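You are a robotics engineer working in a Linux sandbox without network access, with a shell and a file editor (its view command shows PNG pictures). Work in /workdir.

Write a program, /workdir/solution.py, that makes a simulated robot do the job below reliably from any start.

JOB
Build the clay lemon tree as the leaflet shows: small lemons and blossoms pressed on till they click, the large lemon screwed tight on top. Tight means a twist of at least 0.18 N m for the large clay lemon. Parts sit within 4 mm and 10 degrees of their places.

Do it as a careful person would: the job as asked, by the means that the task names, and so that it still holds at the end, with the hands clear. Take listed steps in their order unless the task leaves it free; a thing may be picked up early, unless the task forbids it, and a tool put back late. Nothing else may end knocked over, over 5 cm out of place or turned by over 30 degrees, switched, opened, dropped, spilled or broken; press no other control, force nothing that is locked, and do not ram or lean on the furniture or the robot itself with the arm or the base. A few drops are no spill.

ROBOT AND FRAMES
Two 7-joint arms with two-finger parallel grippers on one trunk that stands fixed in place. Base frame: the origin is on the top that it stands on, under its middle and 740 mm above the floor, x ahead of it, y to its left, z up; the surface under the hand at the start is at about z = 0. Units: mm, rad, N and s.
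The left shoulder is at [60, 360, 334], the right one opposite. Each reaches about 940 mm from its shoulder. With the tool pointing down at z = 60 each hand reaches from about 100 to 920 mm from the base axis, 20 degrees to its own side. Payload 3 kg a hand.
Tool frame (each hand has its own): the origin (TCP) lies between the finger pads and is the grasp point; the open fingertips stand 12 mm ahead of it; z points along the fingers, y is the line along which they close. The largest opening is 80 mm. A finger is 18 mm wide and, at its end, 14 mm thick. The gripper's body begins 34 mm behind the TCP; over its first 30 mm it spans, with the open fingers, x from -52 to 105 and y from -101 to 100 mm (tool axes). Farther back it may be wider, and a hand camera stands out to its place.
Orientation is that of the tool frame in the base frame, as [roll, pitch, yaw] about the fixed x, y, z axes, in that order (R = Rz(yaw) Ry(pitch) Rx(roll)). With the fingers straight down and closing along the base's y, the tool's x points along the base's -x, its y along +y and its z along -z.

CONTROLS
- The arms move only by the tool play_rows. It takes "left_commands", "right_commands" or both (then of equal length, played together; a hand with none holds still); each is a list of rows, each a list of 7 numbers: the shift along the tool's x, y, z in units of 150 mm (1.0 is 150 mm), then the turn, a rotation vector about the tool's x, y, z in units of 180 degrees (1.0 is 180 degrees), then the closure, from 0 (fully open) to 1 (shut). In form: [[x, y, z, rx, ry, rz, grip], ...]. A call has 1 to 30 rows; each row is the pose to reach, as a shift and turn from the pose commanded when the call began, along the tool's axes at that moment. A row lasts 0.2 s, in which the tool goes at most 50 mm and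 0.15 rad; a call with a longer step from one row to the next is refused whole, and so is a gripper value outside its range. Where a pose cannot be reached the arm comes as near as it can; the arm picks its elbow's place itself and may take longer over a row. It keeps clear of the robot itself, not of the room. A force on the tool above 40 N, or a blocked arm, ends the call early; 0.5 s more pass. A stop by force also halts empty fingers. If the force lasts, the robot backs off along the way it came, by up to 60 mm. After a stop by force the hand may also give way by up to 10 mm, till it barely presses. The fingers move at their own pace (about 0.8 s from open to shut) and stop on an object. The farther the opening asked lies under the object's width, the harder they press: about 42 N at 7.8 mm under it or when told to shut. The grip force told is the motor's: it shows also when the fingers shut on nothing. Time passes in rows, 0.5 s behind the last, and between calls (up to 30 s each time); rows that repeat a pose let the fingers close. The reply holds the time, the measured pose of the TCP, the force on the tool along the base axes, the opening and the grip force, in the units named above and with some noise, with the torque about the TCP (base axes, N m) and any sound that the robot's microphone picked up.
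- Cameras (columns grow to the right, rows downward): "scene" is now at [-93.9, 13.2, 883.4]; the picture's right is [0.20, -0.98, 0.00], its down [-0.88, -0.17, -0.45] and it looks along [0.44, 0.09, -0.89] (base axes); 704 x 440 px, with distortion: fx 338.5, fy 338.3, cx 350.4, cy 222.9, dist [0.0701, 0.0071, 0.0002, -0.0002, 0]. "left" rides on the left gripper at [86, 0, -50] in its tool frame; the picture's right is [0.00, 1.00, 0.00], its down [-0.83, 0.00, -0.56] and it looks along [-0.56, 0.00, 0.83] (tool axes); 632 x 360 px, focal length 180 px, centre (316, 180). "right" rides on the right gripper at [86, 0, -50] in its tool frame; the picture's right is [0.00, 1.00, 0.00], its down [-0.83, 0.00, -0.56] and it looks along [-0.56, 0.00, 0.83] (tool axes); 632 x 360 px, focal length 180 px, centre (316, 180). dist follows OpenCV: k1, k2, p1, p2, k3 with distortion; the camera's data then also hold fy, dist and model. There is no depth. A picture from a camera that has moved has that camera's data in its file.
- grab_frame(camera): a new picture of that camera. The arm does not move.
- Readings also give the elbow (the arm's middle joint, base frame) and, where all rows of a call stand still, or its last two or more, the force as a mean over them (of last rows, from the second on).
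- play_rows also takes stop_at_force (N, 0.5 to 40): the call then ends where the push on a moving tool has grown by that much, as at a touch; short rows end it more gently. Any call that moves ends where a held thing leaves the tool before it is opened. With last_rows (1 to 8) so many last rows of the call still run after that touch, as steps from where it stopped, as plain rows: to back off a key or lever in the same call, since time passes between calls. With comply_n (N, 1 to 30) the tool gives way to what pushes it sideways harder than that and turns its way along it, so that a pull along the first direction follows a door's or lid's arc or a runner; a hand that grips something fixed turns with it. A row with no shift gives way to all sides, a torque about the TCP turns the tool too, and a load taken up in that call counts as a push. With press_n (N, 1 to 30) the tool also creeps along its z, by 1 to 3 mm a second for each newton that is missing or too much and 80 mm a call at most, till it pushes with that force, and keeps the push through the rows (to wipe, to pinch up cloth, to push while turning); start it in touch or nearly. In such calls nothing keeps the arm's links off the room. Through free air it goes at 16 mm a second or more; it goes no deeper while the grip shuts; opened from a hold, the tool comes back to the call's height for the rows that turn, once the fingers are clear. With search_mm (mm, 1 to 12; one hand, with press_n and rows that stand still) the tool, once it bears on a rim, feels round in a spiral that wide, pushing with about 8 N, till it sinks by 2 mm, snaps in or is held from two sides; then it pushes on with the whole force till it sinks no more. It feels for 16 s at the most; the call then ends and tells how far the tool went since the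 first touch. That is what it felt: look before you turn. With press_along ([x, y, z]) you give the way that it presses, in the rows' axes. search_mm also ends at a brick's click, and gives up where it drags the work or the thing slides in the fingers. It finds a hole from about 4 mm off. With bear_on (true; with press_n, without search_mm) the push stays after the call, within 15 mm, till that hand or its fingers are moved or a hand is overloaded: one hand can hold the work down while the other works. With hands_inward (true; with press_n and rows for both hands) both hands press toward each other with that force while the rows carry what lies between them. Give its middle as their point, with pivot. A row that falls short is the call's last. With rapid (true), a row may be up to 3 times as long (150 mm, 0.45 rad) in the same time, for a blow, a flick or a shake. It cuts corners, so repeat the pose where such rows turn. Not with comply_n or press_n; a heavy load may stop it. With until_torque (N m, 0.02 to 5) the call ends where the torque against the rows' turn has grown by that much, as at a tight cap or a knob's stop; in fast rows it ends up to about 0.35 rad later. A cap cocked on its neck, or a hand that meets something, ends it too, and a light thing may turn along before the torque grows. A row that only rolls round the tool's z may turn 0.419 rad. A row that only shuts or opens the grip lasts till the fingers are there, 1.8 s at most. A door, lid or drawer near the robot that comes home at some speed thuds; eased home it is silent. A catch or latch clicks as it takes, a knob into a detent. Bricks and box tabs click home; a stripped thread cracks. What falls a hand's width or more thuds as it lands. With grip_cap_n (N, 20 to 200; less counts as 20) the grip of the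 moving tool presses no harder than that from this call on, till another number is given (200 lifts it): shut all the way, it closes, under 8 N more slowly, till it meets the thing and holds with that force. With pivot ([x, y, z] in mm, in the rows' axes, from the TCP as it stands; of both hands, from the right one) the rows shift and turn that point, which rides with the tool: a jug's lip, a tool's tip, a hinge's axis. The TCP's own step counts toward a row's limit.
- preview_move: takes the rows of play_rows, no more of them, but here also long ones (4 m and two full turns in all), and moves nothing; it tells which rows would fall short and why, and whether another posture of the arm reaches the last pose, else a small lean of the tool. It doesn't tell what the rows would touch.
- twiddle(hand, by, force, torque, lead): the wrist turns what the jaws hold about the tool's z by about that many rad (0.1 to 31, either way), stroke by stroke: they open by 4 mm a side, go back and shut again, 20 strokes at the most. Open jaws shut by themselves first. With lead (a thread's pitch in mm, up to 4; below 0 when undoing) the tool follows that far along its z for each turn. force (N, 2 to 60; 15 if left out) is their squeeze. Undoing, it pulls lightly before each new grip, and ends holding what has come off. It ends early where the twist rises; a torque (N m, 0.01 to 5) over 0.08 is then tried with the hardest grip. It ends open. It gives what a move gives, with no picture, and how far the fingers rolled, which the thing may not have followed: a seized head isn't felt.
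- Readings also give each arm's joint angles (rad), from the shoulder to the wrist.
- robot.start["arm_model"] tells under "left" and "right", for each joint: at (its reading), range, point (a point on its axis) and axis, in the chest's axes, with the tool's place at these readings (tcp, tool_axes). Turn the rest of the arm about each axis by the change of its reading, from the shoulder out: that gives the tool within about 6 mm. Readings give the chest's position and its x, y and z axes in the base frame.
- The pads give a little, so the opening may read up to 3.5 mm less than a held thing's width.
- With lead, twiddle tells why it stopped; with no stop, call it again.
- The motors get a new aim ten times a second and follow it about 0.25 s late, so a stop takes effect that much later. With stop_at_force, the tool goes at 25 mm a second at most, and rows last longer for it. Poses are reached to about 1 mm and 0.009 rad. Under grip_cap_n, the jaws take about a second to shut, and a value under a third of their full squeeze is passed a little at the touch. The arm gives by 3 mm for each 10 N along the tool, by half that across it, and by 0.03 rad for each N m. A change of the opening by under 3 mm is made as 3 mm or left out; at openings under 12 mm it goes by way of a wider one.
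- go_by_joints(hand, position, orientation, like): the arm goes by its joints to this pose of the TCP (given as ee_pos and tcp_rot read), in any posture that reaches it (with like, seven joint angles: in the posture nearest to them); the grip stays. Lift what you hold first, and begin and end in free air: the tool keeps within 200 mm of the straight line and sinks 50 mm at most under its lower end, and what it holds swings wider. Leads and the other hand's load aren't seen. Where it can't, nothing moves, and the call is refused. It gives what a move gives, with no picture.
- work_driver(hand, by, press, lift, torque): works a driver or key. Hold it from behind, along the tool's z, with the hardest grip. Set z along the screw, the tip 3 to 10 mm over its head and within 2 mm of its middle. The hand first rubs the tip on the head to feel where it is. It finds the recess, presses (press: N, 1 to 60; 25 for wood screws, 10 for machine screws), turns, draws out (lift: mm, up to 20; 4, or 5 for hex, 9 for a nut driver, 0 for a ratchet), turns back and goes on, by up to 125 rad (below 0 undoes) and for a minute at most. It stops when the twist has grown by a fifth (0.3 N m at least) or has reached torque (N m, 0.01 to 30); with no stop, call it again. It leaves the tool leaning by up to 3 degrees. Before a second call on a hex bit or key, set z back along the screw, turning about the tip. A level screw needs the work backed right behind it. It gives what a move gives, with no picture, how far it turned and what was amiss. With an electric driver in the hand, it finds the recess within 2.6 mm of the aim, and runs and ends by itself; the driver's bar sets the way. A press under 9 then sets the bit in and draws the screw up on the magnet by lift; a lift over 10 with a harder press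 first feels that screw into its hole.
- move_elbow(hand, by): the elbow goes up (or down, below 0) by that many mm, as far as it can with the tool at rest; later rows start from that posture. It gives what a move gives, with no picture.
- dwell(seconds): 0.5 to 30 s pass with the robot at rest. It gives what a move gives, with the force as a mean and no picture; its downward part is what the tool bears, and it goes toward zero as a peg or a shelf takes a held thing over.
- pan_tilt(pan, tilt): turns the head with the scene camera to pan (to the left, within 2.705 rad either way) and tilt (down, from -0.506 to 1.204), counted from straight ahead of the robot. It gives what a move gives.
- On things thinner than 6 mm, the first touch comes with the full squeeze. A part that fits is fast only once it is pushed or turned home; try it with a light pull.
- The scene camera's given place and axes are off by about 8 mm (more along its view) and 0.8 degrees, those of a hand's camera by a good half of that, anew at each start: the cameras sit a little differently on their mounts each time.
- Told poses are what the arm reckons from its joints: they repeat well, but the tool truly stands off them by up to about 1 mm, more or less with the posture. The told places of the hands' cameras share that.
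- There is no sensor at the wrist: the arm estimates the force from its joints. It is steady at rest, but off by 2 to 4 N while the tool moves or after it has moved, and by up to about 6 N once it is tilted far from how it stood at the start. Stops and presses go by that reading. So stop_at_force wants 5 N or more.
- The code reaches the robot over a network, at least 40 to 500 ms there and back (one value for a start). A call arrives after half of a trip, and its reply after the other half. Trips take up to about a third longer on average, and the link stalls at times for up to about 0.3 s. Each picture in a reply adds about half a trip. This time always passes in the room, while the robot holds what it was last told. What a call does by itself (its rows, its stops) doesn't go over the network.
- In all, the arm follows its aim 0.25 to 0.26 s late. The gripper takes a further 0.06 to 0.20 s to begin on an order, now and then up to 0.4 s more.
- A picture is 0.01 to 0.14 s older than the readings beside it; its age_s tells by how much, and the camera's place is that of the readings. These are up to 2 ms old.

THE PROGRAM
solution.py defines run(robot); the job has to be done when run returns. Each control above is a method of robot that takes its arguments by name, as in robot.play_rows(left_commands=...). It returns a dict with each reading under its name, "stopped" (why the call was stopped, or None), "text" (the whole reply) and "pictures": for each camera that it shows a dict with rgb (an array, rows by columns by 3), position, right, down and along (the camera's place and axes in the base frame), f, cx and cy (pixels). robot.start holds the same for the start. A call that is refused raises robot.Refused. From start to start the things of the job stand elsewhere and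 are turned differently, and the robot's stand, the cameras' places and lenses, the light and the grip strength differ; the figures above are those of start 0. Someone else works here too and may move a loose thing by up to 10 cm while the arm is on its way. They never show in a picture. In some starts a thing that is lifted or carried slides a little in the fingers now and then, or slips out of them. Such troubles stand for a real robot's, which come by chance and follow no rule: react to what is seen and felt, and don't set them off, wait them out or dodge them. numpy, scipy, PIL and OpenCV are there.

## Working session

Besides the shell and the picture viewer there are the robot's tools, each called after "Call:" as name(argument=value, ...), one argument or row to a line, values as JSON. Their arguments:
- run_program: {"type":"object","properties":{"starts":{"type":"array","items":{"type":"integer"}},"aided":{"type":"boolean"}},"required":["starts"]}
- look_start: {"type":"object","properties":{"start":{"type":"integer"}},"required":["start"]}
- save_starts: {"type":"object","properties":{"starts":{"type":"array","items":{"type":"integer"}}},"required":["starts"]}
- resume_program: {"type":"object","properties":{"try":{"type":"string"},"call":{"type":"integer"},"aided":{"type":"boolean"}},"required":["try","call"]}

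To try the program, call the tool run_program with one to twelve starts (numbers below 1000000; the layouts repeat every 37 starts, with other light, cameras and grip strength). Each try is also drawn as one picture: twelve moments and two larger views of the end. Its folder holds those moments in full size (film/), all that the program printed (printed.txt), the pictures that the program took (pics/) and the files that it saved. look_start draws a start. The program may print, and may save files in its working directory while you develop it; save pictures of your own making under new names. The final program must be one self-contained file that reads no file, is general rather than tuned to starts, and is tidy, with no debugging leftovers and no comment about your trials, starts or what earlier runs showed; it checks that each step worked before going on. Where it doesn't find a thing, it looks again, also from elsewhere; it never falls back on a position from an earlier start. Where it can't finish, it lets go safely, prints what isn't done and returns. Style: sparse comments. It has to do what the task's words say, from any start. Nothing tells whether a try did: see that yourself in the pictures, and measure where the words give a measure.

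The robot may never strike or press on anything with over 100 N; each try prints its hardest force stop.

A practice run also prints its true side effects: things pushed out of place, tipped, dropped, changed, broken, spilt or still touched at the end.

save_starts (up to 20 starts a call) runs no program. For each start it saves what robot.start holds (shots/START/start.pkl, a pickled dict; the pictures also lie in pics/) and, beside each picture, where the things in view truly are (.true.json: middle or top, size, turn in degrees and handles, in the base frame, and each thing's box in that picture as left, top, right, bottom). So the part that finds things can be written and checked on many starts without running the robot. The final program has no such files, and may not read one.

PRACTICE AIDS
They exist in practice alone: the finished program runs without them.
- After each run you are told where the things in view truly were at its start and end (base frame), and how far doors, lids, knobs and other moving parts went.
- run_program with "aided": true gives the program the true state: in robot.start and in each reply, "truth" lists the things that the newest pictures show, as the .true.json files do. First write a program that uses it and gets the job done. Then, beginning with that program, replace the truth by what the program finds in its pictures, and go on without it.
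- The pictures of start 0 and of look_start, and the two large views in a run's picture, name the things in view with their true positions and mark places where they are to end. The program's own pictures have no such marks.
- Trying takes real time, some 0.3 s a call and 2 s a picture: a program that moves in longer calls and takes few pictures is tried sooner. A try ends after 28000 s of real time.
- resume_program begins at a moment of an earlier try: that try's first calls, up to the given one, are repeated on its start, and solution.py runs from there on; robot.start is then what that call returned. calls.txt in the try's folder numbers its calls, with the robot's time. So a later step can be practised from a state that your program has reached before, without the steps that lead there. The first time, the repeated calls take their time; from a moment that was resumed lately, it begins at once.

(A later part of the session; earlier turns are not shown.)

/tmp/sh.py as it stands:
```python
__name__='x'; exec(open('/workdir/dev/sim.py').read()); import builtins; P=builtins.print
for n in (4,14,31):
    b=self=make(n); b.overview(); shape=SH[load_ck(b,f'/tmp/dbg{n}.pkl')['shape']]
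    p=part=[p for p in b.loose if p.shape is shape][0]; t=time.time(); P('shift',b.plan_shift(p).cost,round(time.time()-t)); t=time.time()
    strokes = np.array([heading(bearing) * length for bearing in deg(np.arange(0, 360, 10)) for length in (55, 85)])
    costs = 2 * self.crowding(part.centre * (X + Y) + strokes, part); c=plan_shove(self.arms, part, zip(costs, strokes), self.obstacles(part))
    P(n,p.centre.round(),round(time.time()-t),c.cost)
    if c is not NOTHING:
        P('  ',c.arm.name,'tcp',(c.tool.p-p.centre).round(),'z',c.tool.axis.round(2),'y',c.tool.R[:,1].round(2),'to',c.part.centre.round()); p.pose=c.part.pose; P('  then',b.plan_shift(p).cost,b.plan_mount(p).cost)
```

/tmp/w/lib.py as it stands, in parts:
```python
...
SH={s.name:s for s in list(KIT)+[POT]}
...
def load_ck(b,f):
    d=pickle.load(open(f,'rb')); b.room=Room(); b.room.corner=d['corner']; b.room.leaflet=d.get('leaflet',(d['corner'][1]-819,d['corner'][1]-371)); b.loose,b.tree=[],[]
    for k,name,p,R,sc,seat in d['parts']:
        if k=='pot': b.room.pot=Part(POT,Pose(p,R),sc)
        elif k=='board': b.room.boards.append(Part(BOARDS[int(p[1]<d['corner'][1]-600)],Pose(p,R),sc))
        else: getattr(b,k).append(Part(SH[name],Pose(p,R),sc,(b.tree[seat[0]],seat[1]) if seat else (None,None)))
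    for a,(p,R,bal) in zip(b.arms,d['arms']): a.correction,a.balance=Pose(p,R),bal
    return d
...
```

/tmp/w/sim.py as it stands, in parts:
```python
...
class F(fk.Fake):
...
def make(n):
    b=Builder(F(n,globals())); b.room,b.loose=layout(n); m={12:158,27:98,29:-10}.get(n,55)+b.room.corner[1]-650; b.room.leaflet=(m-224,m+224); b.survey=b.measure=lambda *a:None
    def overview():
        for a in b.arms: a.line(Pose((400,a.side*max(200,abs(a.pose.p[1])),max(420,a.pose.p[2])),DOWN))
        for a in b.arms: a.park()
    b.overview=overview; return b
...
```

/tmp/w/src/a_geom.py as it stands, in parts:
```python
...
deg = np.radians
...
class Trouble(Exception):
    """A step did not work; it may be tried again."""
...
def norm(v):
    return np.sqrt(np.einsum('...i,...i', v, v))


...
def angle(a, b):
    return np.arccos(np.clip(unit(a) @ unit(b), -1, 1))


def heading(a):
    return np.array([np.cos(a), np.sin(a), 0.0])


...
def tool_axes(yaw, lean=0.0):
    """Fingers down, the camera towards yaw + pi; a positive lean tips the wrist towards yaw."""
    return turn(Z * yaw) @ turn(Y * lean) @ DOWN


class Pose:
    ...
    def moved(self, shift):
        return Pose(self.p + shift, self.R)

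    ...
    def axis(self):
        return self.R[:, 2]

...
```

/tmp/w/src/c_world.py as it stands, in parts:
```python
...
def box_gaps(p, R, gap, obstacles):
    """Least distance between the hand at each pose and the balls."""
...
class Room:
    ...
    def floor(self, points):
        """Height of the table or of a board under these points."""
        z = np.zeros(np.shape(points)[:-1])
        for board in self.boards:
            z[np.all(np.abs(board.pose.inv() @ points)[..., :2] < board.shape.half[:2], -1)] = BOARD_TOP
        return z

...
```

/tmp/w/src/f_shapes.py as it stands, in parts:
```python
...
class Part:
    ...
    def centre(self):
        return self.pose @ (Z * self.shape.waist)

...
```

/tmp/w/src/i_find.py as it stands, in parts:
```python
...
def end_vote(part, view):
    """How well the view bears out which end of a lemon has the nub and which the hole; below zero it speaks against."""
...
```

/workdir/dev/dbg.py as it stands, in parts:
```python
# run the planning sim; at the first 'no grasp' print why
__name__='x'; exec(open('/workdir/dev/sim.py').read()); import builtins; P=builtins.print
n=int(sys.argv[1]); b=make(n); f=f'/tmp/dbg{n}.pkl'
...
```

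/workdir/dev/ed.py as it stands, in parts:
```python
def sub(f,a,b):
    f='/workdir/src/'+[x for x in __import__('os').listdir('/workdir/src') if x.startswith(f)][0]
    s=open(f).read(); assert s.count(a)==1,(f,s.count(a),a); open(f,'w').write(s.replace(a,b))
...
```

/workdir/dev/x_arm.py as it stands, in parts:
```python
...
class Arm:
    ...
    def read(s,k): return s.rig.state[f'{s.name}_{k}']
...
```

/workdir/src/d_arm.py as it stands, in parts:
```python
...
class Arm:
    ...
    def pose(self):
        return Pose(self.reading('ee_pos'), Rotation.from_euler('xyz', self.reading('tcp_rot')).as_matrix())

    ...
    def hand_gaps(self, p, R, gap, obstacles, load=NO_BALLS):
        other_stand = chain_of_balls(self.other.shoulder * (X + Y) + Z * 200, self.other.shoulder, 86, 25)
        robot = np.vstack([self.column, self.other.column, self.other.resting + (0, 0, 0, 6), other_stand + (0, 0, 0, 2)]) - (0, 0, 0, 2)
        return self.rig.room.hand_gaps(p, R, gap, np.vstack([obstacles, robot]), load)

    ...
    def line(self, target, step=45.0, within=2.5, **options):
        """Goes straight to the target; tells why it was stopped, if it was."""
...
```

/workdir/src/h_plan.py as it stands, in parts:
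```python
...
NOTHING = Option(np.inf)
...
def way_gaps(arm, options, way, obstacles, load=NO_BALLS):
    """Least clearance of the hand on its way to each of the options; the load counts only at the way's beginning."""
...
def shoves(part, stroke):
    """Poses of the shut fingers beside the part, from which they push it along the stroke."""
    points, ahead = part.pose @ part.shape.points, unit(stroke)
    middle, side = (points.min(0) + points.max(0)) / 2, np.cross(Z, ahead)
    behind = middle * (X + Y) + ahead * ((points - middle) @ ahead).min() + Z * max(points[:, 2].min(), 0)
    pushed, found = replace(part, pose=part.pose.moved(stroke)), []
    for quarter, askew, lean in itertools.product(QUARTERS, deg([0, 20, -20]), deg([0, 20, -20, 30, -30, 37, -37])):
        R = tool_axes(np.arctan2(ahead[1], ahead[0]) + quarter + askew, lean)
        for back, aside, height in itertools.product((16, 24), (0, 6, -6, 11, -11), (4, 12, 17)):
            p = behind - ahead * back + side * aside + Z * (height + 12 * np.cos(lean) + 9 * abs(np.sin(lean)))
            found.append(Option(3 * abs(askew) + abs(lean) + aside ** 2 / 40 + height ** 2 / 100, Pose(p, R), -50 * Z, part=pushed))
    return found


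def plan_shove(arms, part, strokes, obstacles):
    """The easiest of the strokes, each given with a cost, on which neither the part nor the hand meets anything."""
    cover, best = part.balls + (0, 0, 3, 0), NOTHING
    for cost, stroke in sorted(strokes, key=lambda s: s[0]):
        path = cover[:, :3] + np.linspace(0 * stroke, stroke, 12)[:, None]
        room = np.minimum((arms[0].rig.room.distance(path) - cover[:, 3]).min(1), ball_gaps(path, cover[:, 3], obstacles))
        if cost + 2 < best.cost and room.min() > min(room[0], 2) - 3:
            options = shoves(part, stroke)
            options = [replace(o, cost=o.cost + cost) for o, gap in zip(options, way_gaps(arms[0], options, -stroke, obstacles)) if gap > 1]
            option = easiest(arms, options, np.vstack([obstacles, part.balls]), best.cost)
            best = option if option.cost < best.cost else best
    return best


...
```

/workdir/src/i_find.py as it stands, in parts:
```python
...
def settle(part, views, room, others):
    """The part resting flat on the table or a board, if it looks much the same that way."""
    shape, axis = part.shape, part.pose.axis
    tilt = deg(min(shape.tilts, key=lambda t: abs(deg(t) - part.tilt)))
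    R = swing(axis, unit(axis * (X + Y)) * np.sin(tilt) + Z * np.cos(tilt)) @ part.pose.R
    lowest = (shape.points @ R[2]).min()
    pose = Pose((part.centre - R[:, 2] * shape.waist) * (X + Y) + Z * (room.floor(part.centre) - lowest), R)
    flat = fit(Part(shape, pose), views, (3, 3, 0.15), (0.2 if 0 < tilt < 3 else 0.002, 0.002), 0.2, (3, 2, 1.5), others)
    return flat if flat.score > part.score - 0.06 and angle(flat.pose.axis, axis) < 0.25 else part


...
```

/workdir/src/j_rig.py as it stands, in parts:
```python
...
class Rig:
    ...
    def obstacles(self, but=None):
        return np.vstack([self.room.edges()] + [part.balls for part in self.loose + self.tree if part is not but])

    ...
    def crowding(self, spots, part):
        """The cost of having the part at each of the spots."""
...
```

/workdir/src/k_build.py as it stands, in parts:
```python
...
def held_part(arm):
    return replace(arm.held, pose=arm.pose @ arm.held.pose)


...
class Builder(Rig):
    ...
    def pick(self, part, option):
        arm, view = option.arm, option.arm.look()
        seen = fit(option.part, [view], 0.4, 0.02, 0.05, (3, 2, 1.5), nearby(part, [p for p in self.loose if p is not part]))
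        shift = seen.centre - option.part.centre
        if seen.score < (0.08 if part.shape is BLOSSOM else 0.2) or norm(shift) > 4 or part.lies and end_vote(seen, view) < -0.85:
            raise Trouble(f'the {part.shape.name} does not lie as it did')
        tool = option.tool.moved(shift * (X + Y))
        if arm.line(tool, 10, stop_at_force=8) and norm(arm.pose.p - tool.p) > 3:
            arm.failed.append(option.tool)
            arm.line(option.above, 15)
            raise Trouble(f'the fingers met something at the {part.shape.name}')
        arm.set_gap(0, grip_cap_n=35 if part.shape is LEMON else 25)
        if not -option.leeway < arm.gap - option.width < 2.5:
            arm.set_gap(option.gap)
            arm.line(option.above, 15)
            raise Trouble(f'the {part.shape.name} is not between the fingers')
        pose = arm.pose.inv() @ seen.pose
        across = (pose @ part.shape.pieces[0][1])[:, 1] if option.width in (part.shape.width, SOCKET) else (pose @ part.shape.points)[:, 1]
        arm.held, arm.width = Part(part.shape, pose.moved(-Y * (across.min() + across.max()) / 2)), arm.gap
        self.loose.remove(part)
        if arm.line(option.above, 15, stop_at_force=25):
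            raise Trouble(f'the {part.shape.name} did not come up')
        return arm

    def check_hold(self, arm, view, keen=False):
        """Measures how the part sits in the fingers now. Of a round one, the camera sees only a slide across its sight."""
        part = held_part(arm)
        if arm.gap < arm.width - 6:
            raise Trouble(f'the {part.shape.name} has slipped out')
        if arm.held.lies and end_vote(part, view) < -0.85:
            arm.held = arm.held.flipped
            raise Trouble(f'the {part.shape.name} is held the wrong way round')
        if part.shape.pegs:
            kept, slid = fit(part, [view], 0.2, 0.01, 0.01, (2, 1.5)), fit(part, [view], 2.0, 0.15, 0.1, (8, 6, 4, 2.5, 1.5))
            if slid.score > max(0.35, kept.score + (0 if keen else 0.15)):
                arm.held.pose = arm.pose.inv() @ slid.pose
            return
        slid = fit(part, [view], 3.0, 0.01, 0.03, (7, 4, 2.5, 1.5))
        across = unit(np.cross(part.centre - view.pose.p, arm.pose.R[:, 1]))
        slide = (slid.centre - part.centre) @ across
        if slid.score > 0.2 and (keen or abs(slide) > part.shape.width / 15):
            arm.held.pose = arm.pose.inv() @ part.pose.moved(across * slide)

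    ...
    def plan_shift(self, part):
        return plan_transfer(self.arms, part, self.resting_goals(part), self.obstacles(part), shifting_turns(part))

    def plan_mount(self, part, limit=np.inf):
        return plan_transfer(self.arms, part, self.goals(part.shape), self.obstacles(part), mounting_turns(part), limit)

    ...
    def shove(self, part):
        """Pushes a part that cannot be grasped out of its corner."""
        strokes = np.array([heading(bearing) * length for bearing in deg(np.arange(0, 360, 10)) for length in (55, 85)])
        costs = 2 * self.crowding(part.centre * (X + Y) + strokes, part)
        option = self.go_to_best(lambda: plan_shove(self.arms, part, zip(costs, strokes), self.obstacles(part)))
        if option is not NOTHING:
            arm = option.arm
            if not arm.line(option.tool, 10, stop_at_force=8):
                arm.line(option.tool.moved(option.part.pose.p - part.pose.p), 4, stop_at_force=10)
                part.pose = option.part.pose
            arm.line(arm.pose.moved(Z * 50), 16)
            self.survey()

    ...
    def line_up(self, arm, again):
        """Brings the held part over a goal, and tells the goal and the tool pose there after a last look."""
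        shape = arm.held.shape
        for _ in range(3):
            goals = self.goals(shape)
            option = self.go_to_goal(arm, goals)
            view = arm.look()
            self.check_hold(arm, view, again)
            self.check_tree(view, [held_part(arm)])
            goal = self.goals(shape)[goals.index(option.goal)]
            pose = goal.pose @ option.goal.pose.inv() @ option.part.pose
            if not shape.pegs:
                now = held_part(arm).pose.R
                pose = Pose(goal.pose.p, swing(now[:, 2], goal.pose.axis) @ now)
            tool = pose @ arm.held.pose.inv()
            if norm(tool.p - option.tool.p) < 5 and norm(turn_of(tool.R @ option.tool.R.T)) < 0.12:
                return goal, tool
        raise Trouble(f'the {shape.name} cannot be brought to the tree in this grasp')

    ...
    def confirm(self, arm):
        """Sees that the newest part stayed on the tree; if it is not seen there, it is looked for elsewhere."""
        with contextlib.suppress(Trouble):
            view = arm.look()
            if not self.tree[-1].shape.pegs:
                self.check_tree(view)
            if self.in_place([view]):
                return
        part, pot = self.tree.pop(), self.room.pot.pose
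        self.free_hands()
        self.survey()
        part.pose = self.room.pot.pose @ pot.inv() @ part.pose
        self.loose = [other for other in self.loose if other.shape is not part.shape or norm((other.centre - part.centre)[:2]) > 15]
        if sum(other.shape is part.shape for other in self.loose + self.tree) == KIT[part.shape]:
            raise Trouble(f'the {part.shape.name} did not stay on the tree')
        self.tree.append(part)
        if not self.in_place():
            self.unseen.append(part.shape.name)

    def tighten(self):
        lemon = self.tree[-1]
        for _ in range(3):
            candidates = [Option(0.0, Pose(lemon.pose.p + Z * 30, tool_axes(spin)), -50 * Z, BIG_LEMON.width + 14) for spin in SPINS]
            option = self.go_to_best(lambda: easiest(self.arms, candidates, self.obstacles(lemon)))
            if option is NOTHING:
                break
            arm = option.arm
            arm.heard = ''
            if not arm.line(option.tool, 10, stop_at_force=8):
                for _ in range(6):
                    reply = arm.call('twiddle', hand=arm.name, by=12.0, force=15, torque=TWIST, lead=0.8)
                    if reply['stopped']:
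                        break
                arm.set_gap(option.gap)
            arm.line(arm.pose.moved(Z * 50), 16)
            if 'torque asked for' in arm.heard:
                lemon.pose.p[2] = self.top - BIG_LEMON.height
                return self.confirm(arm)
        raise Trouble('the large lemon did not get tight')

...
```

```bash
cd /workdir && cat dev/ed.py dev/lg.sh dev/sum.sh dev/mk.sh; grep -n -B25 -A30 "wrong way" runs/033_start47/log.txt | cut -c1-230 | head -110
```

```text
def sub(f,a,b):
    f='/workdir/src/'+[x for x in __import__('os').listdir('/workdir/src') if x.startswith(f)][0]
    s=open(f).read(); assert s.count(a)==1,(f,s.count(a),a); open(f,'w').write(s.replace(a,b))
def between(f,a,b,new):
    f='/workdir/src/'+[x for x in __import__('os').listdir('/workdir/src') if x.startswith(f)][0]
    s=open(f).read(); assert s.count(a)==1,(f,s.count(a),a); i=s.index(a); j=s.index(b,i+1) if b else len(s); open(f,'w').write(s[:i]+new+s[j:])
# lg.sh RUN from to : compact log
awk -v a=$2 -v b=$3 '$1>=a && $1<=b' /workdir/runs/$1*/log.txt | grep -v "^ *[0-9]* \{5,\}[a-z]* \?[a-z]*\( piece\)\?(" | grep -v "> pick\|> line_up\|> press_on\|> slide_on\|> confirm\|> inspect\|check_tree v[0-9]* pot\|stop_at_force': 25\|stop_at_force': 10" | sed "s/play_rows //; s/stopped in row [0-9]* ([a-z]* hand)://; s/'//g; s/ \+/ /g; s/ ray [-0-9.]*//; s/ x([-0-9. ]*)//; s/ h-\?[0-9]* y-\?[0-9.]*//; s/small lemon/sl/; s/large branch/LB/; s/small branch/SB/; s/ piece//; s/check_//; s/stop_at_force/saf/; s/the \(left\|right\) tool went since the first touch/went/" | cut -c1-${4:-170}
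# sum.sh RUN : the troubles of each try of a run
for d in /workdir/runs/$1_*; do echo "== $(basename $d)"; grep "^ *[0-9]* *! add\|! tighten\|! clear\|! free_hands\|BAD\|FAILED\|limit at\|blocked\|thud\|pop\|left the tool\|push_home\|Error" $d/log.txt | sed "s/ \+/ /g; s/'//g; s/play_rows //; s/ h-\?[0-9]* y-\?[0-9.]*//; s/small lemon/sl/; s/Trouble//; s/; the commanded.*//; s/ x([-0-9. ]*)//; s/(the readings.*//" | cut -c1-150 | head -${2:-14}; done
cd /workdir; cat src/*.py dev/trace.py $1 > solution.py; python3 -m pyflakes solution.py 2>/dev/null | head; cd /tmp; python3 -c "exec(compile(open('/workdir/solution.py').read(),'solution.py','exec'))"
601- 729  REFUSED go_by_joints it found no way there; nothing  right (0.72 0.25 0.42 2.30 -1.80 -0.38 1.55) (0.92 0.78 0.57 1.93 -2.25 -0.06 1.68)
602- 731  POSTURE right (0.82 0.52 0.50 2.12 -2.03 -0.22 1.62) (0.84 0.50 0.45 2.17 -1.82 -0.23 1.41)
603- 731  REFUSED go_by_joints it found no way there; nothing  right (0.84 0.50 0.45 2.17 -1.82 -0.23 1.41) (0.92 0.78 0.57 1.93 -2.25 -0.06 1.68)
604- 733  REFUSED go_by_joints it found no way there; nothing  right (0.84 0.64 0.54 2.09 -1.91 -0.13 1.40) (0.92 0.78 0.57 1.93 -2.25 -0.06 1.68)
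605- 734  approach opt[right c17.3 (-6 236 27) z(-0.27 0.53 -0.80) x(0.2 -0.8 -0.6) g65 lean-131] FAILED
606- 736  REFUSED go_by_joints it found no way there; nothing  right (0.83 0.62 0.62 2.13 -1.83 -0.03 1.28) (0.73 0.85 0.80 2.05 -2.12 0.20 1.37)
607- 738  REFUSED go_by_joints it found no way there; nothing  right (0.79 0.73 0.69 2.08 -1.99 0.07 1.34) (0.73 0.85 0.80 2.05 -2.12 0.20 1.37)
608- 740  REFUSED go_by_joints it found no way there; nothing  right (0.74 0.80 0.76 2.07 -2.05 0.14 1.34) (0.73 0.85 0.80 2.05 -2.12 0.20 1.37)
609- 741  approach opt[right c19.2 (-6 236 27) z(-0.18 0.56 -0.81) x(0.3 -0.8 -0.6) g72 lean-144] FAILED
610- 747  REFUSED go_by_joints it found no way there; nothing  left (1.41 -0.79 -0.71 2.44 -0.38 2.05 0.34) (2.61 -0.78 -1.29 2.84 -0.92 1.95 0.99)
611- 749  REFUSED go_by_joints it found no way there; nothing  left (1.94 -0.70 -0.93 2.65 -0.62 1.95 0.60) (2.61 -0.78 -1.29 2.84 -0.92 1.95 0.99)
612- 751  REFUSED go_by_joints it found no way there; nothing  left (2.20 -0.65 -1.03 2.75 -0.73 1.89 0.73) (2.61 -0.78 -1.29 2.84 -0.92 1.95 0.99)
613- 753  REFUSED go_by_joints it found no way there; nothing  left (2.07 -0.66 -0.86 2.72 -0.68 1.95 0.66) (2.74 -1.40 -1.98 2.90 -1.07 1.57 1.06)
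614- 755  REFUSED go_by_joints it found no way there; nothing  left (2.41 -1.04 -1.43 2.81 -0.87 1.77 0.87) (2.74 -1.40 -1.98 2.90 -1.07 1.57 1.06)
615- 757  REFUSED go_by_joints it found no way there; nothing  left (2.59 -1.13 -1.69 2.86 -0.93 1.61 0.92) (2.74 -1.40 -1.98 2.90 -1.07 1.57 1.06)
616- 758  approach opt[left c19.6 (-5 235 26) z(-0.31 0.72 -0.62) x(-0.1 0.6 0.8) g65 lean146] FAILED
617- 768  approach opt[right c20.8 (-8 237 27) z(-0.00 0.49 -0.87) x(-0.3 -0.8 -0.5) g62 lean-125] 
618- 768  > pick large lemon(-26.3 217.5 26.4) t99 h48 y-70.7 s0.74 opt[right c20.8 (-8 237 27) z(-0.00 0.49 -0.87) x(-0.3 -0.8 -0.5) g62 lean-125]
619- 770   fit pick v124 large lemon(-27.3 217.4 25.7) t99 h48 y-131.5 s0.68 d (-0.9 -0.2 -0.5) ray -0.0 rot (0.2 -0.3 -0.2)
620- 771   . play_rows r {'stop_at_force': 8} (-9.3 236.6 26.4) F (1 0 2) gap 60.9
621- 772   . play_rows r {'grip_cap_n': 25} (-9.2 236.6 26.5) F (1 0 2) gap 44.5
622- 773   . play_rows r {'stop_at_force': 25} (-0.9 235.7 77.0) F (1 -0 -1) gap 44.5
623- 773  > put_down right
624- 779   approach opt[right c3.3 (333 343 35) z(-0.58 0.11 -0.81) x(0.8 -0.2 -0.6) g54 lean-124] 
625- 781   truth held 
626: 781  ! put_down Trouble('the large lemon is held the wrong way round')
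627: 781 ! add Trouble('the large lemon is held the wrong way round')
628- 781 > free_hands
629- 781  > put_down right
630- 783   approach opt[right c3.4 (329 361 35) z(-0.42 0.27 -0.87) x(0.9 -0.1 -0.5) g54 lean56] 
631- 785   truth held 
632- 785   fit check_hold v126 large lemon(308.1 381.9 80.2) t90 h-45 y-135.5 s0.26 d (-0.1 0.7 0.9) ray 0.3 rot (-0.2 0.1 0.1)
633- 786   . play_rows r {'stop_at_force': 6} (329.6 360.7 34.6) F (1 1 0) gap 42.5
634- 788 > survey
635- 828 fit locate_pot v138 pot(300.3 84.4 0.7) t0 h2 y8.1 s0.62 d (0.2 1.1 0.7) ray -0.7 rot (0.0 0.1 -0.6)
636- 828 < survey v138 (-156.0 651.0 0.0) (-171 277) pot(300.3 84.4 0.7) t0 h2 y8.1 s0.62 ['(0.9 -4.1 0.3)', '(4.2 -0.3 0.2)']
637- 828     large lemon(363.4 344.8 28.7) t85 h151 y158.5 s0.83
638- 828     board(277.4 303.3 -0.3) t0 h72 y-0.1 s0.58
639- 828     board(277.3 -206.5 -0.1) t0 h-43 y0.1 s0.76
640- 828 > add large lemon 18
641- 828  > inspect large lemon(363.4 344.8 28.7) t85 h151 y158.5 s0.83
642- 838  < inspect v140 large lemon(363.0 345.0 27.7) t85 h151 y87.1 s0.80 
643- 842  approach opt[right c6.6 (338 359 33) z(0.42 -0.11 -0.90) x(0.8 -0.5 0.4) g58 lean-60] 
644- 842  > pick large lemon(363.0 345.0 27.7) t85 h151 y87.1 s0.80 opt[right c6.6 (338 359 33) z(0.42 -0.11 -0.90) x(0.8 -0.5 0.4) g58 lean-60]
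645- 844   fit pick v141 large lemon(362.3 345.2 27.9) t84 h151 y152.8 s0.64 d (-0.6 0.2 0.4) ray -0.1 rot (0.1 0.6 -0.0)
646- 845   . play_rows r {'stop_at_force': 8} (336.9 359.4 33.1) F (-3 0 -2) gap 58.1
647- 846   . play_rows r {'grip_cap_n': 25} (336.8 359.3 32.8) F (-3 1 -1) gap 41.1
648- 847   . play_rows r {'stop_at_force': 25} (334.5 353.3 82.7) F (-0 0 0) gap 41.1
649- 847  > slide_on right
650- 847   > line_up right False
651- 850    approach opt[right c0.3 (302 86 219) z(-0.42 -0.75 -0.51) x(0.2 0.4 -0.9) g50 lean-59] 
652- 852    truth held 
653- 852    fit check_hold v142 large lemon(300.2 84.0 223.9) t0 h-27 y-111.9 s0.27 d (-0.6 -0.4 -1.7) ray -0.1 rot (0.1 0.0 0.1)
654- 852    fit check_tree v142 pot(300.2 84.5 0.7) t0 h48 y8.1 s0.56 d (-0.1 0.1 0.0) ray 0.0 rot (-0.0 -0.1 -0.0)
655- 852    fit check_tree v142 pot(305.5 93.8 0.7) t0 h4 y3.7 s0.56 d (5.2 9.3 -0.0) ray -3.8 rot (-0.0 0.0 -4.4)
656- 852    fit <genexpr> v142 small branch(300.4 85.1 149.9) t1 h109 y-172.9 s0.52 d (-0.2 0.3 -1.4) ray 0.5 rot (-0.5 -0.2 1.1)
657- 852    fit <genexpr> v142 small branch(300.4 85.1 149.9) t1 h118 y-172.7 s0.52 d (-0.2 0.3 -1.4) ray 0.5 rot (-0.5 -0.3 -7.8)
```

```bash
cd /workdir && sed -n 560,600p runs/033_start47/log.txt | cut -c1-200; cat dev/show.py; python3 - <<'E'
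import cv2,numpy as np
ims=[cv2.imread(f'/workdir/runs/033_start47/v/{n:03d}.png') for n in (122,123,124,125,126,141)]
cv2.imwrite('/tmp/m.png',np.vstack([np.hstack(ims[i:i+2]) for i in (0,2,4)]))
E
```

```text
 672   . play_rows r {'stop_at_force': 25} (189.4 322.3 75.3) F (1 1 -3) gap 21.4
 672  > put_down right
 675   approach opt[right c2.6 (346 359 28) z(-0.18 0.17 -0.97) x(0.7 -0.7 -0.2) g30 lean-29] 
 677   truth held err(1.1 -0.8 0.2) dtilt 4
 677   fit check_hold v114 short trunk piece(346.1 358.9 62.0) t15 h136 y-45.2 s0.61 d (-0.3 0.3 0.2) ray 0.3 rot (0.1 -0.0 0.0)
 678   . play_rows r {'stop_at_force': 6} (346.5 358.9 29.2) F (1 1 2) gap 20.7
 680  > inspect short trunk piece(346.7 358.6 12.5) t15 h134 y-45.1 s0.00
 687  < inspect v116 short trunk piece(347.3 357.2 9.0) t0 h-149 y4.2 s0.76 err(1.7 -0.2 0.0) dtilt -0
 690  approach opt[right c3.4 (347 357 24) z(0.00 0.00 -1.00) x(-0.9 -0.5 -0.0) g38 lean0] 
 690  > pick short trunk piece(347.3 357.2 9.0) t0 h-149 y4.2 s0.76 opt[right c3.4 (347 357 24) z(0.00 0.00 -1.00) x(-0.9 -0.5 -0.0) g38 lean0]
 692   fit pick v117 short trunk piece(347.3 357.2 8.8) t1 h-143 y-0.2 s0.76 d (-0.1 -0.1 -0.2) ray 0.0 rot (0.5 -0.6 -0.2)
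 693   . play_rows r {'stop_at_force': 8} (347.7 356.3 23.5) F (1 -1 1) gap 38.4
 694   . play_rows r {'grip_cap_n': 25} (347.7 356.3 23.6) F (1 -1 1) gap 21.4
 695   . play_rows r {'stop_at_force': 25} (346.9 357.2 74.5) F (1 1 -3) gap 21.4
 695  > slide_on right
 695   > line_up right False
 698    approach opt[right c0.4 (302 85 183) z(-0.01 -0.01 -1.00) x(-0.6 -0.8 0.0) g30 lean1] 
 700    truth held err(-0.1 -0.8 0.0) dtilt 1
 700    fit check_hold v118 short trunk piece(303.4 86.8 222.3) t0 h47 y23.2 s0.52 d (2.2 2.5 -2.7) ray 4.2 rot (-0.3 0.2 -0.1)
 700    fit check_tree v118 pot(301.8 84.5 0.0) t0 h167 y8.3 s0.30 d (-0.0 0.0 -0.0) ray -0.0 rot (-0.0 -0.0 -0.0)
 700    fit check_tree v118 pot(300.1 83.3 0.0) t0 h168 y8.8 s0.63 d (-1.8 -1.2 0.0) ray -0.6 rot (-0.0 0.0 0.5)
 700    fit <genexpr> v118 small branch(300.0 83.4 150.7) t0 h43 y-173.2 s0.65 d (0.2 0.8 0.0) ray 0.4 rot (-1.3 0.1 -0.3)
 700    fit <genexpr> v118 small branch(300.0 83.4 150.7) t1 h33 y-173.1 s0.65 d (0.2 0.8 0.1) ray 0.4 rot (-1.3 0.1 -9.2)
 700    fit <genexpr> v118 small branch(300.0 83.4 150.7) t0 h67 y-173.3 s0.64 d (0.2 0.8 0.0) ray 0.4 rot (-1.3 -0.0 8.6)
 701   . play_rows r {'stop_at_force': 10} (300.4 83.8 220.1) F (-0 1 0) gap 21.4
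 702   . play_rows r {'stop_at_force': 6} (300.5 83.7 182.9) F (1 -0 0) gap 21.4
 704  > confirm right
 706   fit check_tree v119 pot(300.1 83.3 0.0) t0 h172 y8.8 s0.54 d (0.0 -0.0 0.0) ray -0.0 rot (0.0 0.0 0.0)
 706   fit check_tree v119 pot(299.7 83.8 0.0) t0 h164 y7.7 s0.54 d (-0.4 0.5 0.0) ray 0.1 rot (-0.0 0.0 -1.1)
 706   fit <genexpr> v119 small branch(300.3 83.7 150.7) t0 h12 y-173.1 s0.57 d (0.1 0.2 0.0) ray 0.1 rot (0.3 -0.4 -0.1)
 706   fit <genexpr> v119 small branch(300.2 83.7 150.7) t0 h2 y-173.0 s0.57 d (0.1 0.2 0.0) ray 0.1 rot (0.3 -0.2 -9.0)
 706   fit <genexpr> v119 small branch(300.3 83.7 150.7) t0 h156 y-173.3 s0.57 d (0.1 0.2 0.0) ray 0.1 rot (0.2 -0.6 8.7)
 706   fit in_place v119 short trunk piece(300.3 83.4 168.4) t1 h-121 y23.3 s0.58 d (0.1 -0.1 0.4) ray -0.3 rot (1.2 -0.8 -0.0)
 706 > add large lemon 18
 706  > inspect large lemon(-24.7 216.9 27.4) t100 h51 y-81.6 s0.70
 709  POSTURE left (0.51 -1.44 0.48 1.18 0.59 2.01 -0.70) (2.45 0.27 1.13 1.10 -1.53 2.54 0.33)
 716  < inspect v121 large lemon(-25.9 216.8 26.4) t98 h51 y-65.1 s0.72 
 716  > inspect large lemon(-25.9 216.8 26.4) t98 h51 y-65.1 s0.72
 722  < inspect v123 large lemon(-26.3 217.5 26.4) t99 h48 y-70.7 s0.74 
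 725  POSTURE left (1.01 -1.34 0.89 1.30 0.49 2.21 -0.74) (1.33 -0.72 1.42 1.34 -0.07 2.08 -0.21)
 728  POSTURE right (-0.10 -0.37 0.66 1.70 -0.63 1.02 0.77) (0.41 -0.27 0.30 1.67 -0.85 1.14 0.88)
# show.py RUN kind n... : overlays of believed parts (kind: held|tree|loose name filter) 
exec(open('/workdir/dev/lib.py').read())
run=sorted(glob.glob('/workdir/runs/'+sys.argv[1]+'*'))[0]; ims=[]
for n in map(int,sys.argv[2:]):
    v=lv(run,n); S=float(os.environ.get('S',1)); im=cv2.resize(v.rgb[...,::-1],None,fx=S,fy=S,interpolation=cv2.INTER_CUBIC)
    allp=sum(v.parts.values(),[])
    for k,ps in v.parts.items():
        for p in ps:
            if os.environ.get('RAW'): break
            pts=outline(p.shape,p.pose,v,[o for o in allp if o is not p and o.shape not in BOARDS])[0]
            for u in v.project(p.pose@pts)[::2]: cv2.circle(im,tuple(((u+.5)*S).astype(int).tolist()),0 if S<2 else 1,(255,0,255) if k!='held' else (255,255,0),-1)
    if os.environ.get('B'): x0,y0,x1,y1=(int(int(k)*S) for k in os.environ['B'].split(',')); im=im[y0:y1,x0:x1].copy()
    cv2.putText(im,str(n),(5,20),0,.7,(0,0,255),2); ims.append(im)
sheet(ims,'/tmp/m.png',int(os.environ.get('C',2)))
```

View /tmp/m.png

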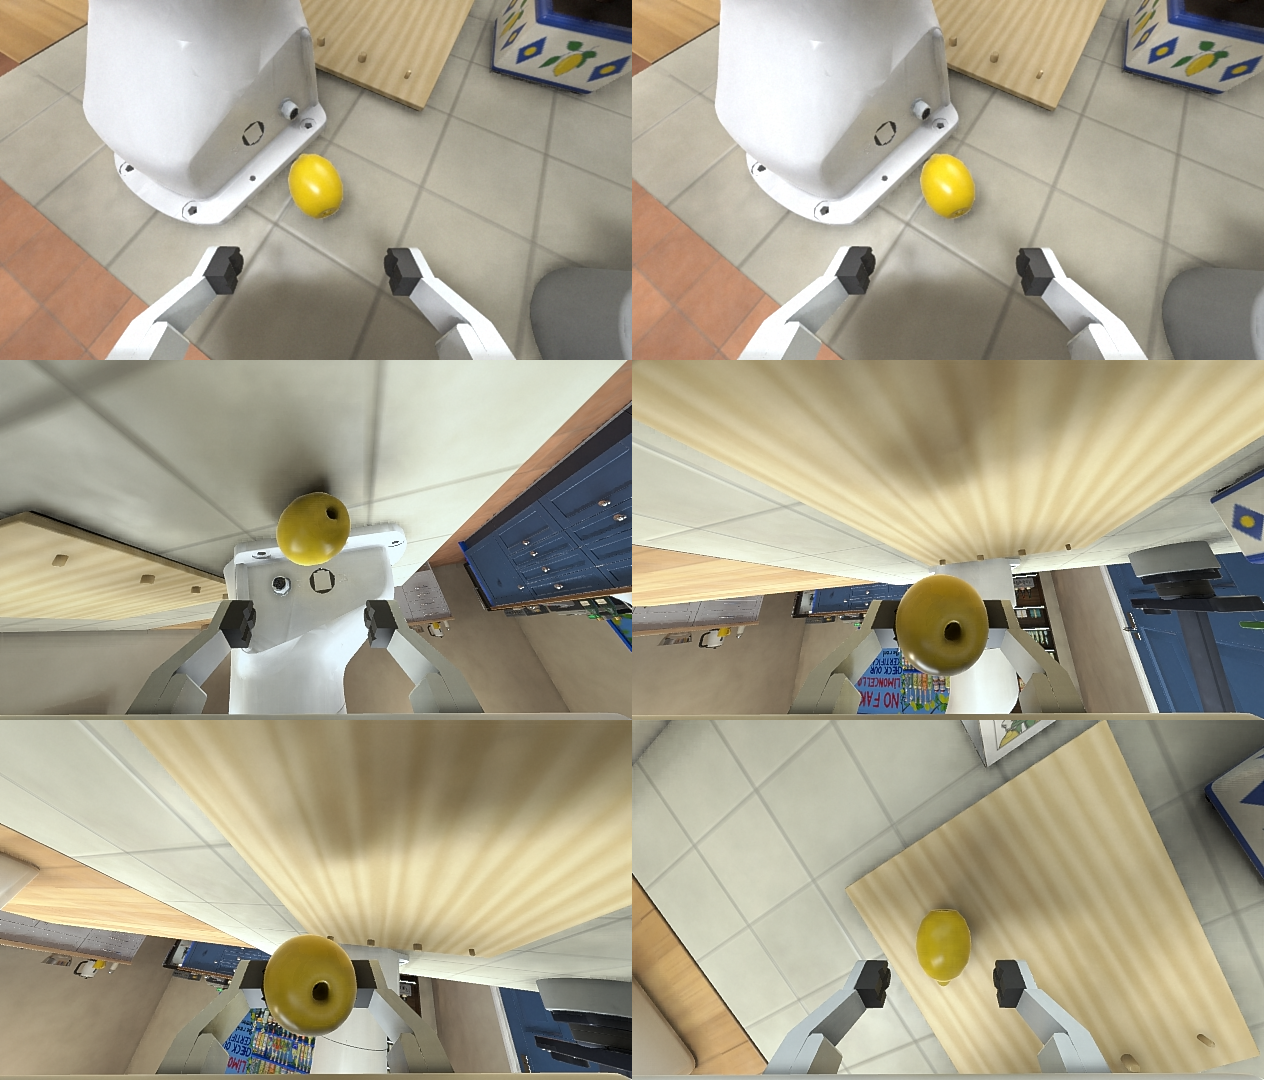

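```bash
cd /workdir && cat > /tmp/e1.py <<'E'
exec(open('/workdir/dev/ed.py').read())
sub('k','''        if arm.held.lies and end_vote(part, view) < -0.85:
            arm.held = arm.held.flipped
            raise Trouble(f'the {part.shape.name} is held the wrong way round')
''','')
sub('k','''            self.check_hold(arm, view, again)
''','''            self.check_hold(arm, view, again)
            if arm.held.lies and end_vote(held_part(arm), view) < -0.85:
                arm.held = arm.held.flipped
                raise Trouble(f'the {shape.name} is held the wrong way round')
''')
sub('k','if arm.line(tool, 10, stop_at_force=8) and norm(arm.pose.p - tool.p) > 3:','if arm.line(tool, 10, 4, stop_at_force=8) and norm(arm.pose.p - tool.p) > 3:')
sub('k','''        part, pot = self.tree.pop(), self.room.pot.pose
''','''        part, pot = self.tree.pop(), self.room.pot.pose
        self.loose.append(part)
''')
sub('k','Z * 30, tool_axes(spin))','Z * 35, tool_axes(spin))')
sub('k','''            if not arm.line(option.tool, 10, stop_at_force=8):
                arm.line(option.tool.moved(option.part.pose.p - part.pose.p), 4, stop_at_force=10)
                part.pose = option.part.pose
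''','''            arm.failed.append(option.tool)
            with contextlib.suppress(Trouble):
                if not arm.line(option.tool, 10, stop_at_force=8):
                    arm.line(option.tool.moved(option.part.pose.p - part.pose.p), 4, stop_at_force=10)
            part.pose = part.pose.moved((arm.pose.p - option.tool.p) * (X + Y))
''')
sub('h','deg([0, 20, -20, 30, -30, 37, -37])','deg([0, 20, -20, 32, -32, 44, -44, 56, -56])')
sub('h','''            options = [replace(o, cost=o.cost + cost) for o, gap in zip(options, way_gaps(arms[0], options, -stroke, obstacles)) if gap > 1]
''','''            gaps = way_gaps(arms[0], options, -stroke, obstacles)
            options = [replace(o, cost=o.cost + cost + 0.1 * max(14 - gap, 0) ** 2) for o, gap in zip(options, gaps) if gap > 1]
''')
sub('i','''    return flat if flat.score > part.score - 0.06 and angle(flat.pose.axis, axis) < 0.25 else part
''','''    if flat.score > part.score - 0.06 and angle(flat.pose.axis, axis) < 0.25:
        return flat
    points = part.pose @ shape.points
    return replace(part, pose=part.pose.moved(Z * max(room.floor(points).min() - points[:, 2].min(), 0)))
''')
E
python3 /tmp/e1.py && sh dev/mk.sh && cat >> /tmp/sh.py <<'E'
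        P('   stroke gaps',way_gaps(self.arms[0],[c],-(c.part.pose.p-pp),self.obstacles(p)))
E
sed -i 's/p=part=\[p for p in b.loose if p.shape is shape\]\[0\];/p=part=[p for p in b.loose if p.shape is shape][0]; pp=p.pose.p.copy();/' /tmp/sh.py && time python3 /tmp/sh.py 2>&1 | tail -20
```

```text
shift 30.25121907462357 5
4 [ 152. -279.   15.] 15 18.571058974937475
   left tcp [ 34. -17.  17.] z [-0.26 -0.22 -0.94] y [ 0.64 -0.77  0.  ] to [  98. -214.   15.]
  then 27.093384335906748 inf
   stroke gaps [8.57688904]
shift inf 5
14 [ 164. -304.   13.] 14 22.63157565025024
   left tcp [ 33. -32.  19.] z [-0.52 -0.09 -0.85] y [ 0.17 -0.98  0.  ] to [ 137. -256.   13.]
  then 26.5933332874295 inf
   stroke gaps [7.45884252]
shift inf 10
31 [ 163. -323.   15.] 14 24.923447235662707
   left tcp [ 15. -38.  16.] z [-0.82 -0.14 -0.56] y [-0.17  0.98  0.  ] to [ 148. -240.   15.]
  then 10.04829766295493 inf
   stroke gaps [4.51472811]
real	1m21.958s
user	1m13.845s
sys	0m7.109s
```

```bash
cd /workdir && cat dev/sim.py; grep -n "def load_ck" -A22 dev/lib.py; grep -n "shove" -A12 runs/033_start41/log.txt | grep -v "  [a-z]* \?[a-z]*\( piece\)\?(" | cut -c1-220 | head -30
```

```text
exec(open('/workdir/dev/lib.py').read())
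import importlib.util,io
sp=importlib.util.spec_from_file_location('fake','/workdir/dev/fake.py'); fk=importlib.util.module_from_spec(sp); sp.loader.exec_module(fk)
NM={'small clay lemon':LEMON,'white clay blossom':BLOSSOM,'long trunk piece':LONG_TRUNK,'short trunk piece':SHORT_TRUNK,'large leafy branch':BIG_BRANCH,'small leafy branch':SMALL_BRANCH}
def layout(n):
    f=f'/workdir/dev/lay/{n}.pkl'; room=Room()
    if os.path.exists(f):
        d=pickle.load(open(f,'rb')); room.corner=d['corner']; parts=[]
        for k,name,p,R in d['parts']:
            if k=='pot': room.pot=Part(POT,Pose(p,R),.7)
            elif k=='board': room.boards.append(Part(BOARDS[len(room.boards)],Pose(p,R),.7))
            elif k=='loose': parts.append(Part(SH[name],Pose(p,R),.7))
        return room,parts
    rnd=np.random.default_rng(n); off=np.array((50,-125,0) if n in(13,19,20,25,26,34) else (-50,0,0) if n==28 else (0,0,0),float)
    room.corner=np.array([-102,650,0.])+off; room.boards=[Part(BOARDS[0],Pose(off+(328.5,303,0))),Part(BOARDS[1],Pose(off+(328.5,-206,0)))]; parts=[]
    for t in truth(n):
        c=np.array(t['centre'],float)
        if 'pot' in t['name']: room.pot=Part(POT,Pose(c*(X+Y),turn(Z*deg(t['yaw']))),.7); continue
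        s=NM[t['name']]
        if any(norm(p.pose@(Z*p.shape.height/2)-c)<8 for p in parts): continue
        R=turn(Z*deg(t['yaw']+90*(not s.pegs)*0))if s.pegs else turn(Z*deg(t['yaw']-90))@turn(Y*deg(t['tilt']))
        parts.append(Part(s,Pose(c-R[:,2]*(10 if s.pegs else s.height/2),R),.7))
    for s,k in KIT.items():
        while sum(p.shape is s for p in parts)<k:
            spot=off+(rnd.uniform(150,450),rnd.uniform(-380,-60) if s is not BIG_LEMON else rnd.uniform(100,420),0); spot[2]=room.floor(spot)
            p=Part(s,rest_pose(s,spot,88 if s in(LEMON,BIG_LEMON) else 0,rnd.uniform(0,6.3)),.7)
            if ball_gaps(p.balls[None,:,:3],p.balls[:,3],np.vstack([room.edges()]+[o.balls for o in parts]))[0]>2 and room.distance(p.centre[None]+Z*10)[0]>20: parts.append(p)
    return room,parts
def fit(part,*a,**k): return replace(part,score=.7)
Builder.check_tree=lambda *a:None
def settle(p,*a): return p
def end_vote(*a): return 1
def identify(shape,spot,views,others=(),guesses=(),share=0): return Part(shape,guesses[0],.7)
class V: pose=None
def look(s): v=V(); v.pose=s.pose@s.mount; return v
Arm.look=look
OUT=[]
_pick=Builder.pick
def pick(s,part,o):
    s.robot.width=o.width; l=o.tool.R.T@o.part.pose.axis
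    OUT.append(f"{''.join(w[0] for w in part.shape.name.split()[:2])}{np.degrees(part.tilt):.0f}{o.arm.name[0].upper()}{np.degrees(np.arctan2(l[0],-l[2])):.0f}c{o.cost:.0f}"); return _pick(s,part,o)
Builder.pick=pick
_pd=Builder.put_down
def pd(s,a):
    _pd(s,a); p=s.loose[-1]; OUT[-1]='['+OUT[-1]+f'>{np.degrees(p.tilt):.0f}]'
    if p.shape is BLOSSOM and 2>p.tilt>.5: p.pose=rest_pose(BLOSSOM,p.centre*(X+Y)+Z*s.room.floor(p.centre),68,np.arctan2(*p.pose.axis[1::-1]))
    return p
Builder.put_down=pd
_sg=Arm.set_gap
def sg(s,g,**k): r=_sg(s,g,**k); s.rig.state[s.name+'_finger_gap']=s.rig.robot.st[s.name+'_finger_gap']=g or s.rig.robot.width; return r
Arm.set_gap=sg
class F(fk.Fake):
    def play_rows(s,**k):
        g={h:s.st[h+'_finger_gap'] for h in s.ch}; r=fk.Fake.play_rows(s,**k)
        for h in g: r[h+'_finger_gap']=s.st[h+'_finger_gap']=g[h]
        r['text']='snap' if 'press_n' in k else ''; return r
    def twiddle(s,**k): return dict(s.st,stopped='x',text='torque asked for')
def make(n):
    b=Builder(F(n,globals())); b.room,b.loose=layout(n); m={12:158,27:98,29:-10}.get(n,55)+b.room.corner[1]-650; b.room.leaflet=(m-224,m+224); b.survey=b.measure=lambda *a:None
    def overview():
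        for a in b.arms: a.line(Pose((400,a.side*max(200,abs(a.pose.p[1])),max(420,a.pose.p[2])),DOWN))
        for a in b.arms: a.park()
    b.overview=overview; return b
def print(*a): OUT.append('!'+' '.join(map(str,a)).replace('Trying again: ',''))
if __name__=='__main__':
  for n in map(int,sys.argv[1:]):
    OUT.clear(); t=time.time(); b=make(n)
    try: b.build(); ok='ok'
    except Trouble as e: ok='FAILED'
    show=[o for o in OUT if o[0] in'[!' or int(o.split('c')[-1])>=9 or os.environ.get('ALL')]
    sys.stdout.write(f'{n} {ok} {time.time()-t:.0f}s {b.robot.calls}c '+' '.join(dict.fromkeys(show))[:700]+'\n'); sys.stdout.flush()
64:def load_ck(b,f):
65-    d=pickle.load(open(f,'rb')); b.room=Room(); b.room.corner=d['corner']; b.room.leaflet=d.get('leaflet',(d['corner'][1]-819,d['corner'][1]-371)); b.loose,b.tree=[],[]
66-    for k,name,p,R,sc,seat in d['parts']:
67-        if k=='pot': b.room.pot=Part(POT,Pose(p,R),sc)
68-        elif k=='board': b.room.boards.append(Part(BOARDS[int(p[1]<d['corner'][1]-600)],Pose(p,R),sc))
69-        else: getattr(b,k).append(Part(SH[name],Pose(p,R),sc,(b.tree[seat[0]],seat[1]) if seat else (None,None)))
70-    for a,(p,R,bal) in zip(b.arms,d['arms']): a.correction,a.balance=Pose(p,R),bal
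71-    return d
72-def first_survey(run):
73-    import re
74-    last=int(re.search(r'< survey v(\d+)',open(run+'/log.txt').read()).group(1)); ck=pickle.load(open(run+'/ck1.pkl','rb'))
75-    vs=[lv(run,n) for n in range(last+1)]
76-    for v in vs: p,R,b=ck['arms'][v.d['hand']=='right']; v.adjust(Pose(p,R),b)
77-    return vs,ck
423: 584  > shove blossom(169.9 -284.1 6.2) t68 h165 y156.4 s0.72
433- 603   approach opt[left c11.9 (178 -313 32) z(-0.43 -0.25 -0.87) x(0.8 0.4 -0.5) g0 lean-90] FAILED
--
450: 624  ! shove Trouble('the left arm fell short')
451- 624 ! add Trouble('the left arm fell short')
452- 624 > free_hands
453- 625  . play_rows l {'stop_at_force': 15} (179.0 -304.7 52.2) F (1 0 2) gap 0.0 left hand out of reach, approached as far as the arm can: row 2 (row 2: the arm would meet the robot's body; short by 5.0 mm and 0.0 rad
454- 626  . play_rows l {'stop_at_force': 15} (179.6 -305.1 56.5) F (0 0 1) gap 0.0
455- 627  . play_rows l {'stop_at_force': 15} (179.8 -305.1 81.2) F (-0 0 0) gap 0.0
456- 627 > survey
457- 669 fit locate_pot v119 pot(357.6 79.2 -1.6) t0 h-71 y72.6 s0.55 d (1.0 1.3 0.1) ray 0.7 rot (0.1 0.0 0.2)
458- 669 < survey v119 (-102.0 648.0 0.0) (-177 271) pot(357.6 79.2 -1.6) t0 h-71 y72.6 s0.55 ['(-0.4 -0.5 0.5)', '(1.7 -3.1 2.8)']
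--
477: 694  > shove blossom(169.8 -284.1 6.2) t68 h165 y157.5 s0.67
478- 697   approach opt[left c13.4 (183 -309 32) z(-0.25 -0.43 -0.87) x(0.4 0.7 -0.5) g0 lean-62] 
479- 698   . play_rows l {'stop_at_force': 8} (182.4 -309.9 32.1) F (-1 0 3) gap 0.0
480- 699   . play_rows l {'stop_at_force': 10} (180.3 -307.4 32.1) F (-2 -2 2) gap 0.0 left hand out of reach, approached as far as the arm can: row 2 (row 2: the arm would meet the robot's body; short by 4.0 mm and 0.0 
481- 700   . play_rows l {'stop_at_force': 10} (180.3 -307.4 32.0) F (-2 -2 2) gap 0.0 left hand out of reach, approached as far as the arm can: row 1 (row 1: the arm would meet the robot's body; short by 4.0 mm and 0.0 
482- 701   . play_rows l {'stop_at_force': 10} (180.3 -307.4 32.1) F (-2 -1 2) gap 0.0 left hand out of reach, approached as far as the arm can: row 1 (row 1: the arm would meet the robot's body; short by 4.0 mm and 0.0 
483- 702   . play_rows l {'stop_at_force': 10} (180.3 -307.4 32.0) F (-2 -1 2) gap 0.0 left hand out of reach, approached as far as the arm can: row 1 (row 1: the arm would meet the robot's body; short by 4.0 mm and 0.0 
484: 702  ! shove Trouble('the left arm fell short')
485- 702 ! add Trouble('the left arm fell short')
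486- 702 > free_hands
487- 703  . play_rows l {'stop_at_force': 15} (180.5 -307.0 57.4) F (0 -1 1) gap 0.0
488- 704  . play_rows l {'stop_at_force': 15} (180.2 -307.0 81.5) F (-2 -0 2) gap 0.0
489- 705  . play_rows l {'stop_at_force': 15} (179.9 -306.9 107.4) F (1 -2 2) gap 0.0
490- 706  . play_rows l {'stop_at_force': 15} (180.6 -306.8 131.9) F (0 -1 1) gap 0.0
491- 706 > survey
492- 748 fit locate_pot v137 pot(357.6 79.3 -1.7) t0 h-73 y72.7 s0.55 d (-0.0 0.1 -0.1) ray 0.1 rot (0.1 0.0 0.1)
493- 748 < survey v137 (-102.0 648.0 0.0) (-177 271) pot(357.6 79.3 -1.7) t0 h-73 y72.7 s0.55 ['(-0.4 -0.5 0.5)', '(1.7 -3.1 2.8)']
```

```bash
cd /workdir && cat > /tmp/sh2.py <<'E'
__name__='x'; exec(open('/workdir/dev/sim.py').read()); import builtins; P=builtins.print
for n,f in ((4,'/workdir/runs/033_start41/ck10.pkl'),(14,'/workdir/runs/033_start51/ck10.pkl'),(31,'/tmp/dbg31.pkl'),(4,'/tmp/dbg4.pkl'),(14,'/tmp/dbg14.pkl')):
    b=self=make(n); b.overview(); d=load_ck(b,f); shape=SH[d.get('shape','blossom')]
    p=part=min([p for p in b.loose if p.shape is shape],key=lambda p:norm(p.centre-(160,-310,0))); pp=p.pose.p.copy(); t=time.time()
    strokes = np.array([heading(bearing) * length for bearing in deg(np.arange(0, 360, 10)) for length in (55, 85)])
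    costs = 2 * self.crowding(part.centre * (X + Y) + strokes, part); c=plan_shove(self.arms, part, zip(costs, strokes), self.obstacles(part))
    P(n,shape.name,p.centre.round(),round(time.time()-t),c.cost)
    if c is not NOTHING:
        P('  ',c.arm.name,'tcp',(c.tool.p-p.centre).round(),'z',c.tool.axis.round(2),'y',c.tool.R[:,1].round(2),'to',c.part.centre.round())
        st=c.part.pose.p-pp; ps=c.tool.p+np.linspace(0,1,9)[:,None]*st; R=np.repeat(c.tool.R[None],9,0)
        P('   all',c.arm.hand_gaps(ps,R,0,self.obstacles(p)).round(),'column',box_gaps(ps,R,0,b.arms[1].column).round())
        p.pose=c.part.pose; P('   then',b.plan_shift(p).cost,b.plan_mount(p).cost)
E
python3 /tmp/sh2.py
```

```text
4 blossom [ 152. -279.   13.] 15 18.75818759752213
   left tcp [ 34. -17.  18.] z [-0.26 -0.22 -0.94] y [ 0.64 -0.77  0.  ] to [  98. -214.   13.]
   all [ 9.  9.  8.  8.  8.  8.  9. 11. 14.] column [ 8.  7.  6.  6.  6.  6.  7.  9. 12.]
   then 26.802425497050763 inf
14 blossom [ 161. -313.   14.] 14 24.71121510269035
   left tcp [ 19. -34.  17.] z [-0.78 -0.28 -0.56] y [-0.34  0.94  0.  ] to [ 142. -261.   14.]
   all [4. 4. 4. 4. 4. 4. 4. 4. 4.] column [5. 4. 4. 4. 4. 4. 4. 4. 5.]
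   then 30.90644589786085 inf
31 small lemon [ 163. -323.   15.] 14 24.923447235662707
   left tcp [ 15. -38.  16.] z [-0.82 -0.14 -0.56] y [-0.17  0.98  0.  ] to [ 148. -240.   15.]
   all [5. 5. 5. 5. 5. 5. 5. 5. 5.] column [ 4.  3.  3.  3.  4.  5.  7. 11. 15.]
   then 10.207816832362958 inf
4 blossom [ 152. -279.   15.] 14 18.571058974937475
   left tcp [ 34. -17.  17.] z [-0.26 -0.22 -0.94] y [ 0.64 -0.77  0.  ] to [  98. -214.   15.]
   all [ 9.  9.  9.  9.  9.  9. 10. 12. 15.] column [ 8.  7.  7.  7.  7.  7.  8. 10. 13.]
   then 27.202989157490485 inf
14 blossom [ 164. -304.   13.] 14 22.63157565025024
   left tcp [ 33. -32.  19.] z [-0.52 -0.09 -0.85] y [ 0.17 -0.98  0.  ] to [ 137. -256.   13.]
   all [7. 7. 7. 7. 7. 7. 7. 7. 7.] column [21. 19. 16. 14. 12. 10.  9.  8.  8.]
   then 26.702299757892003 inf
```

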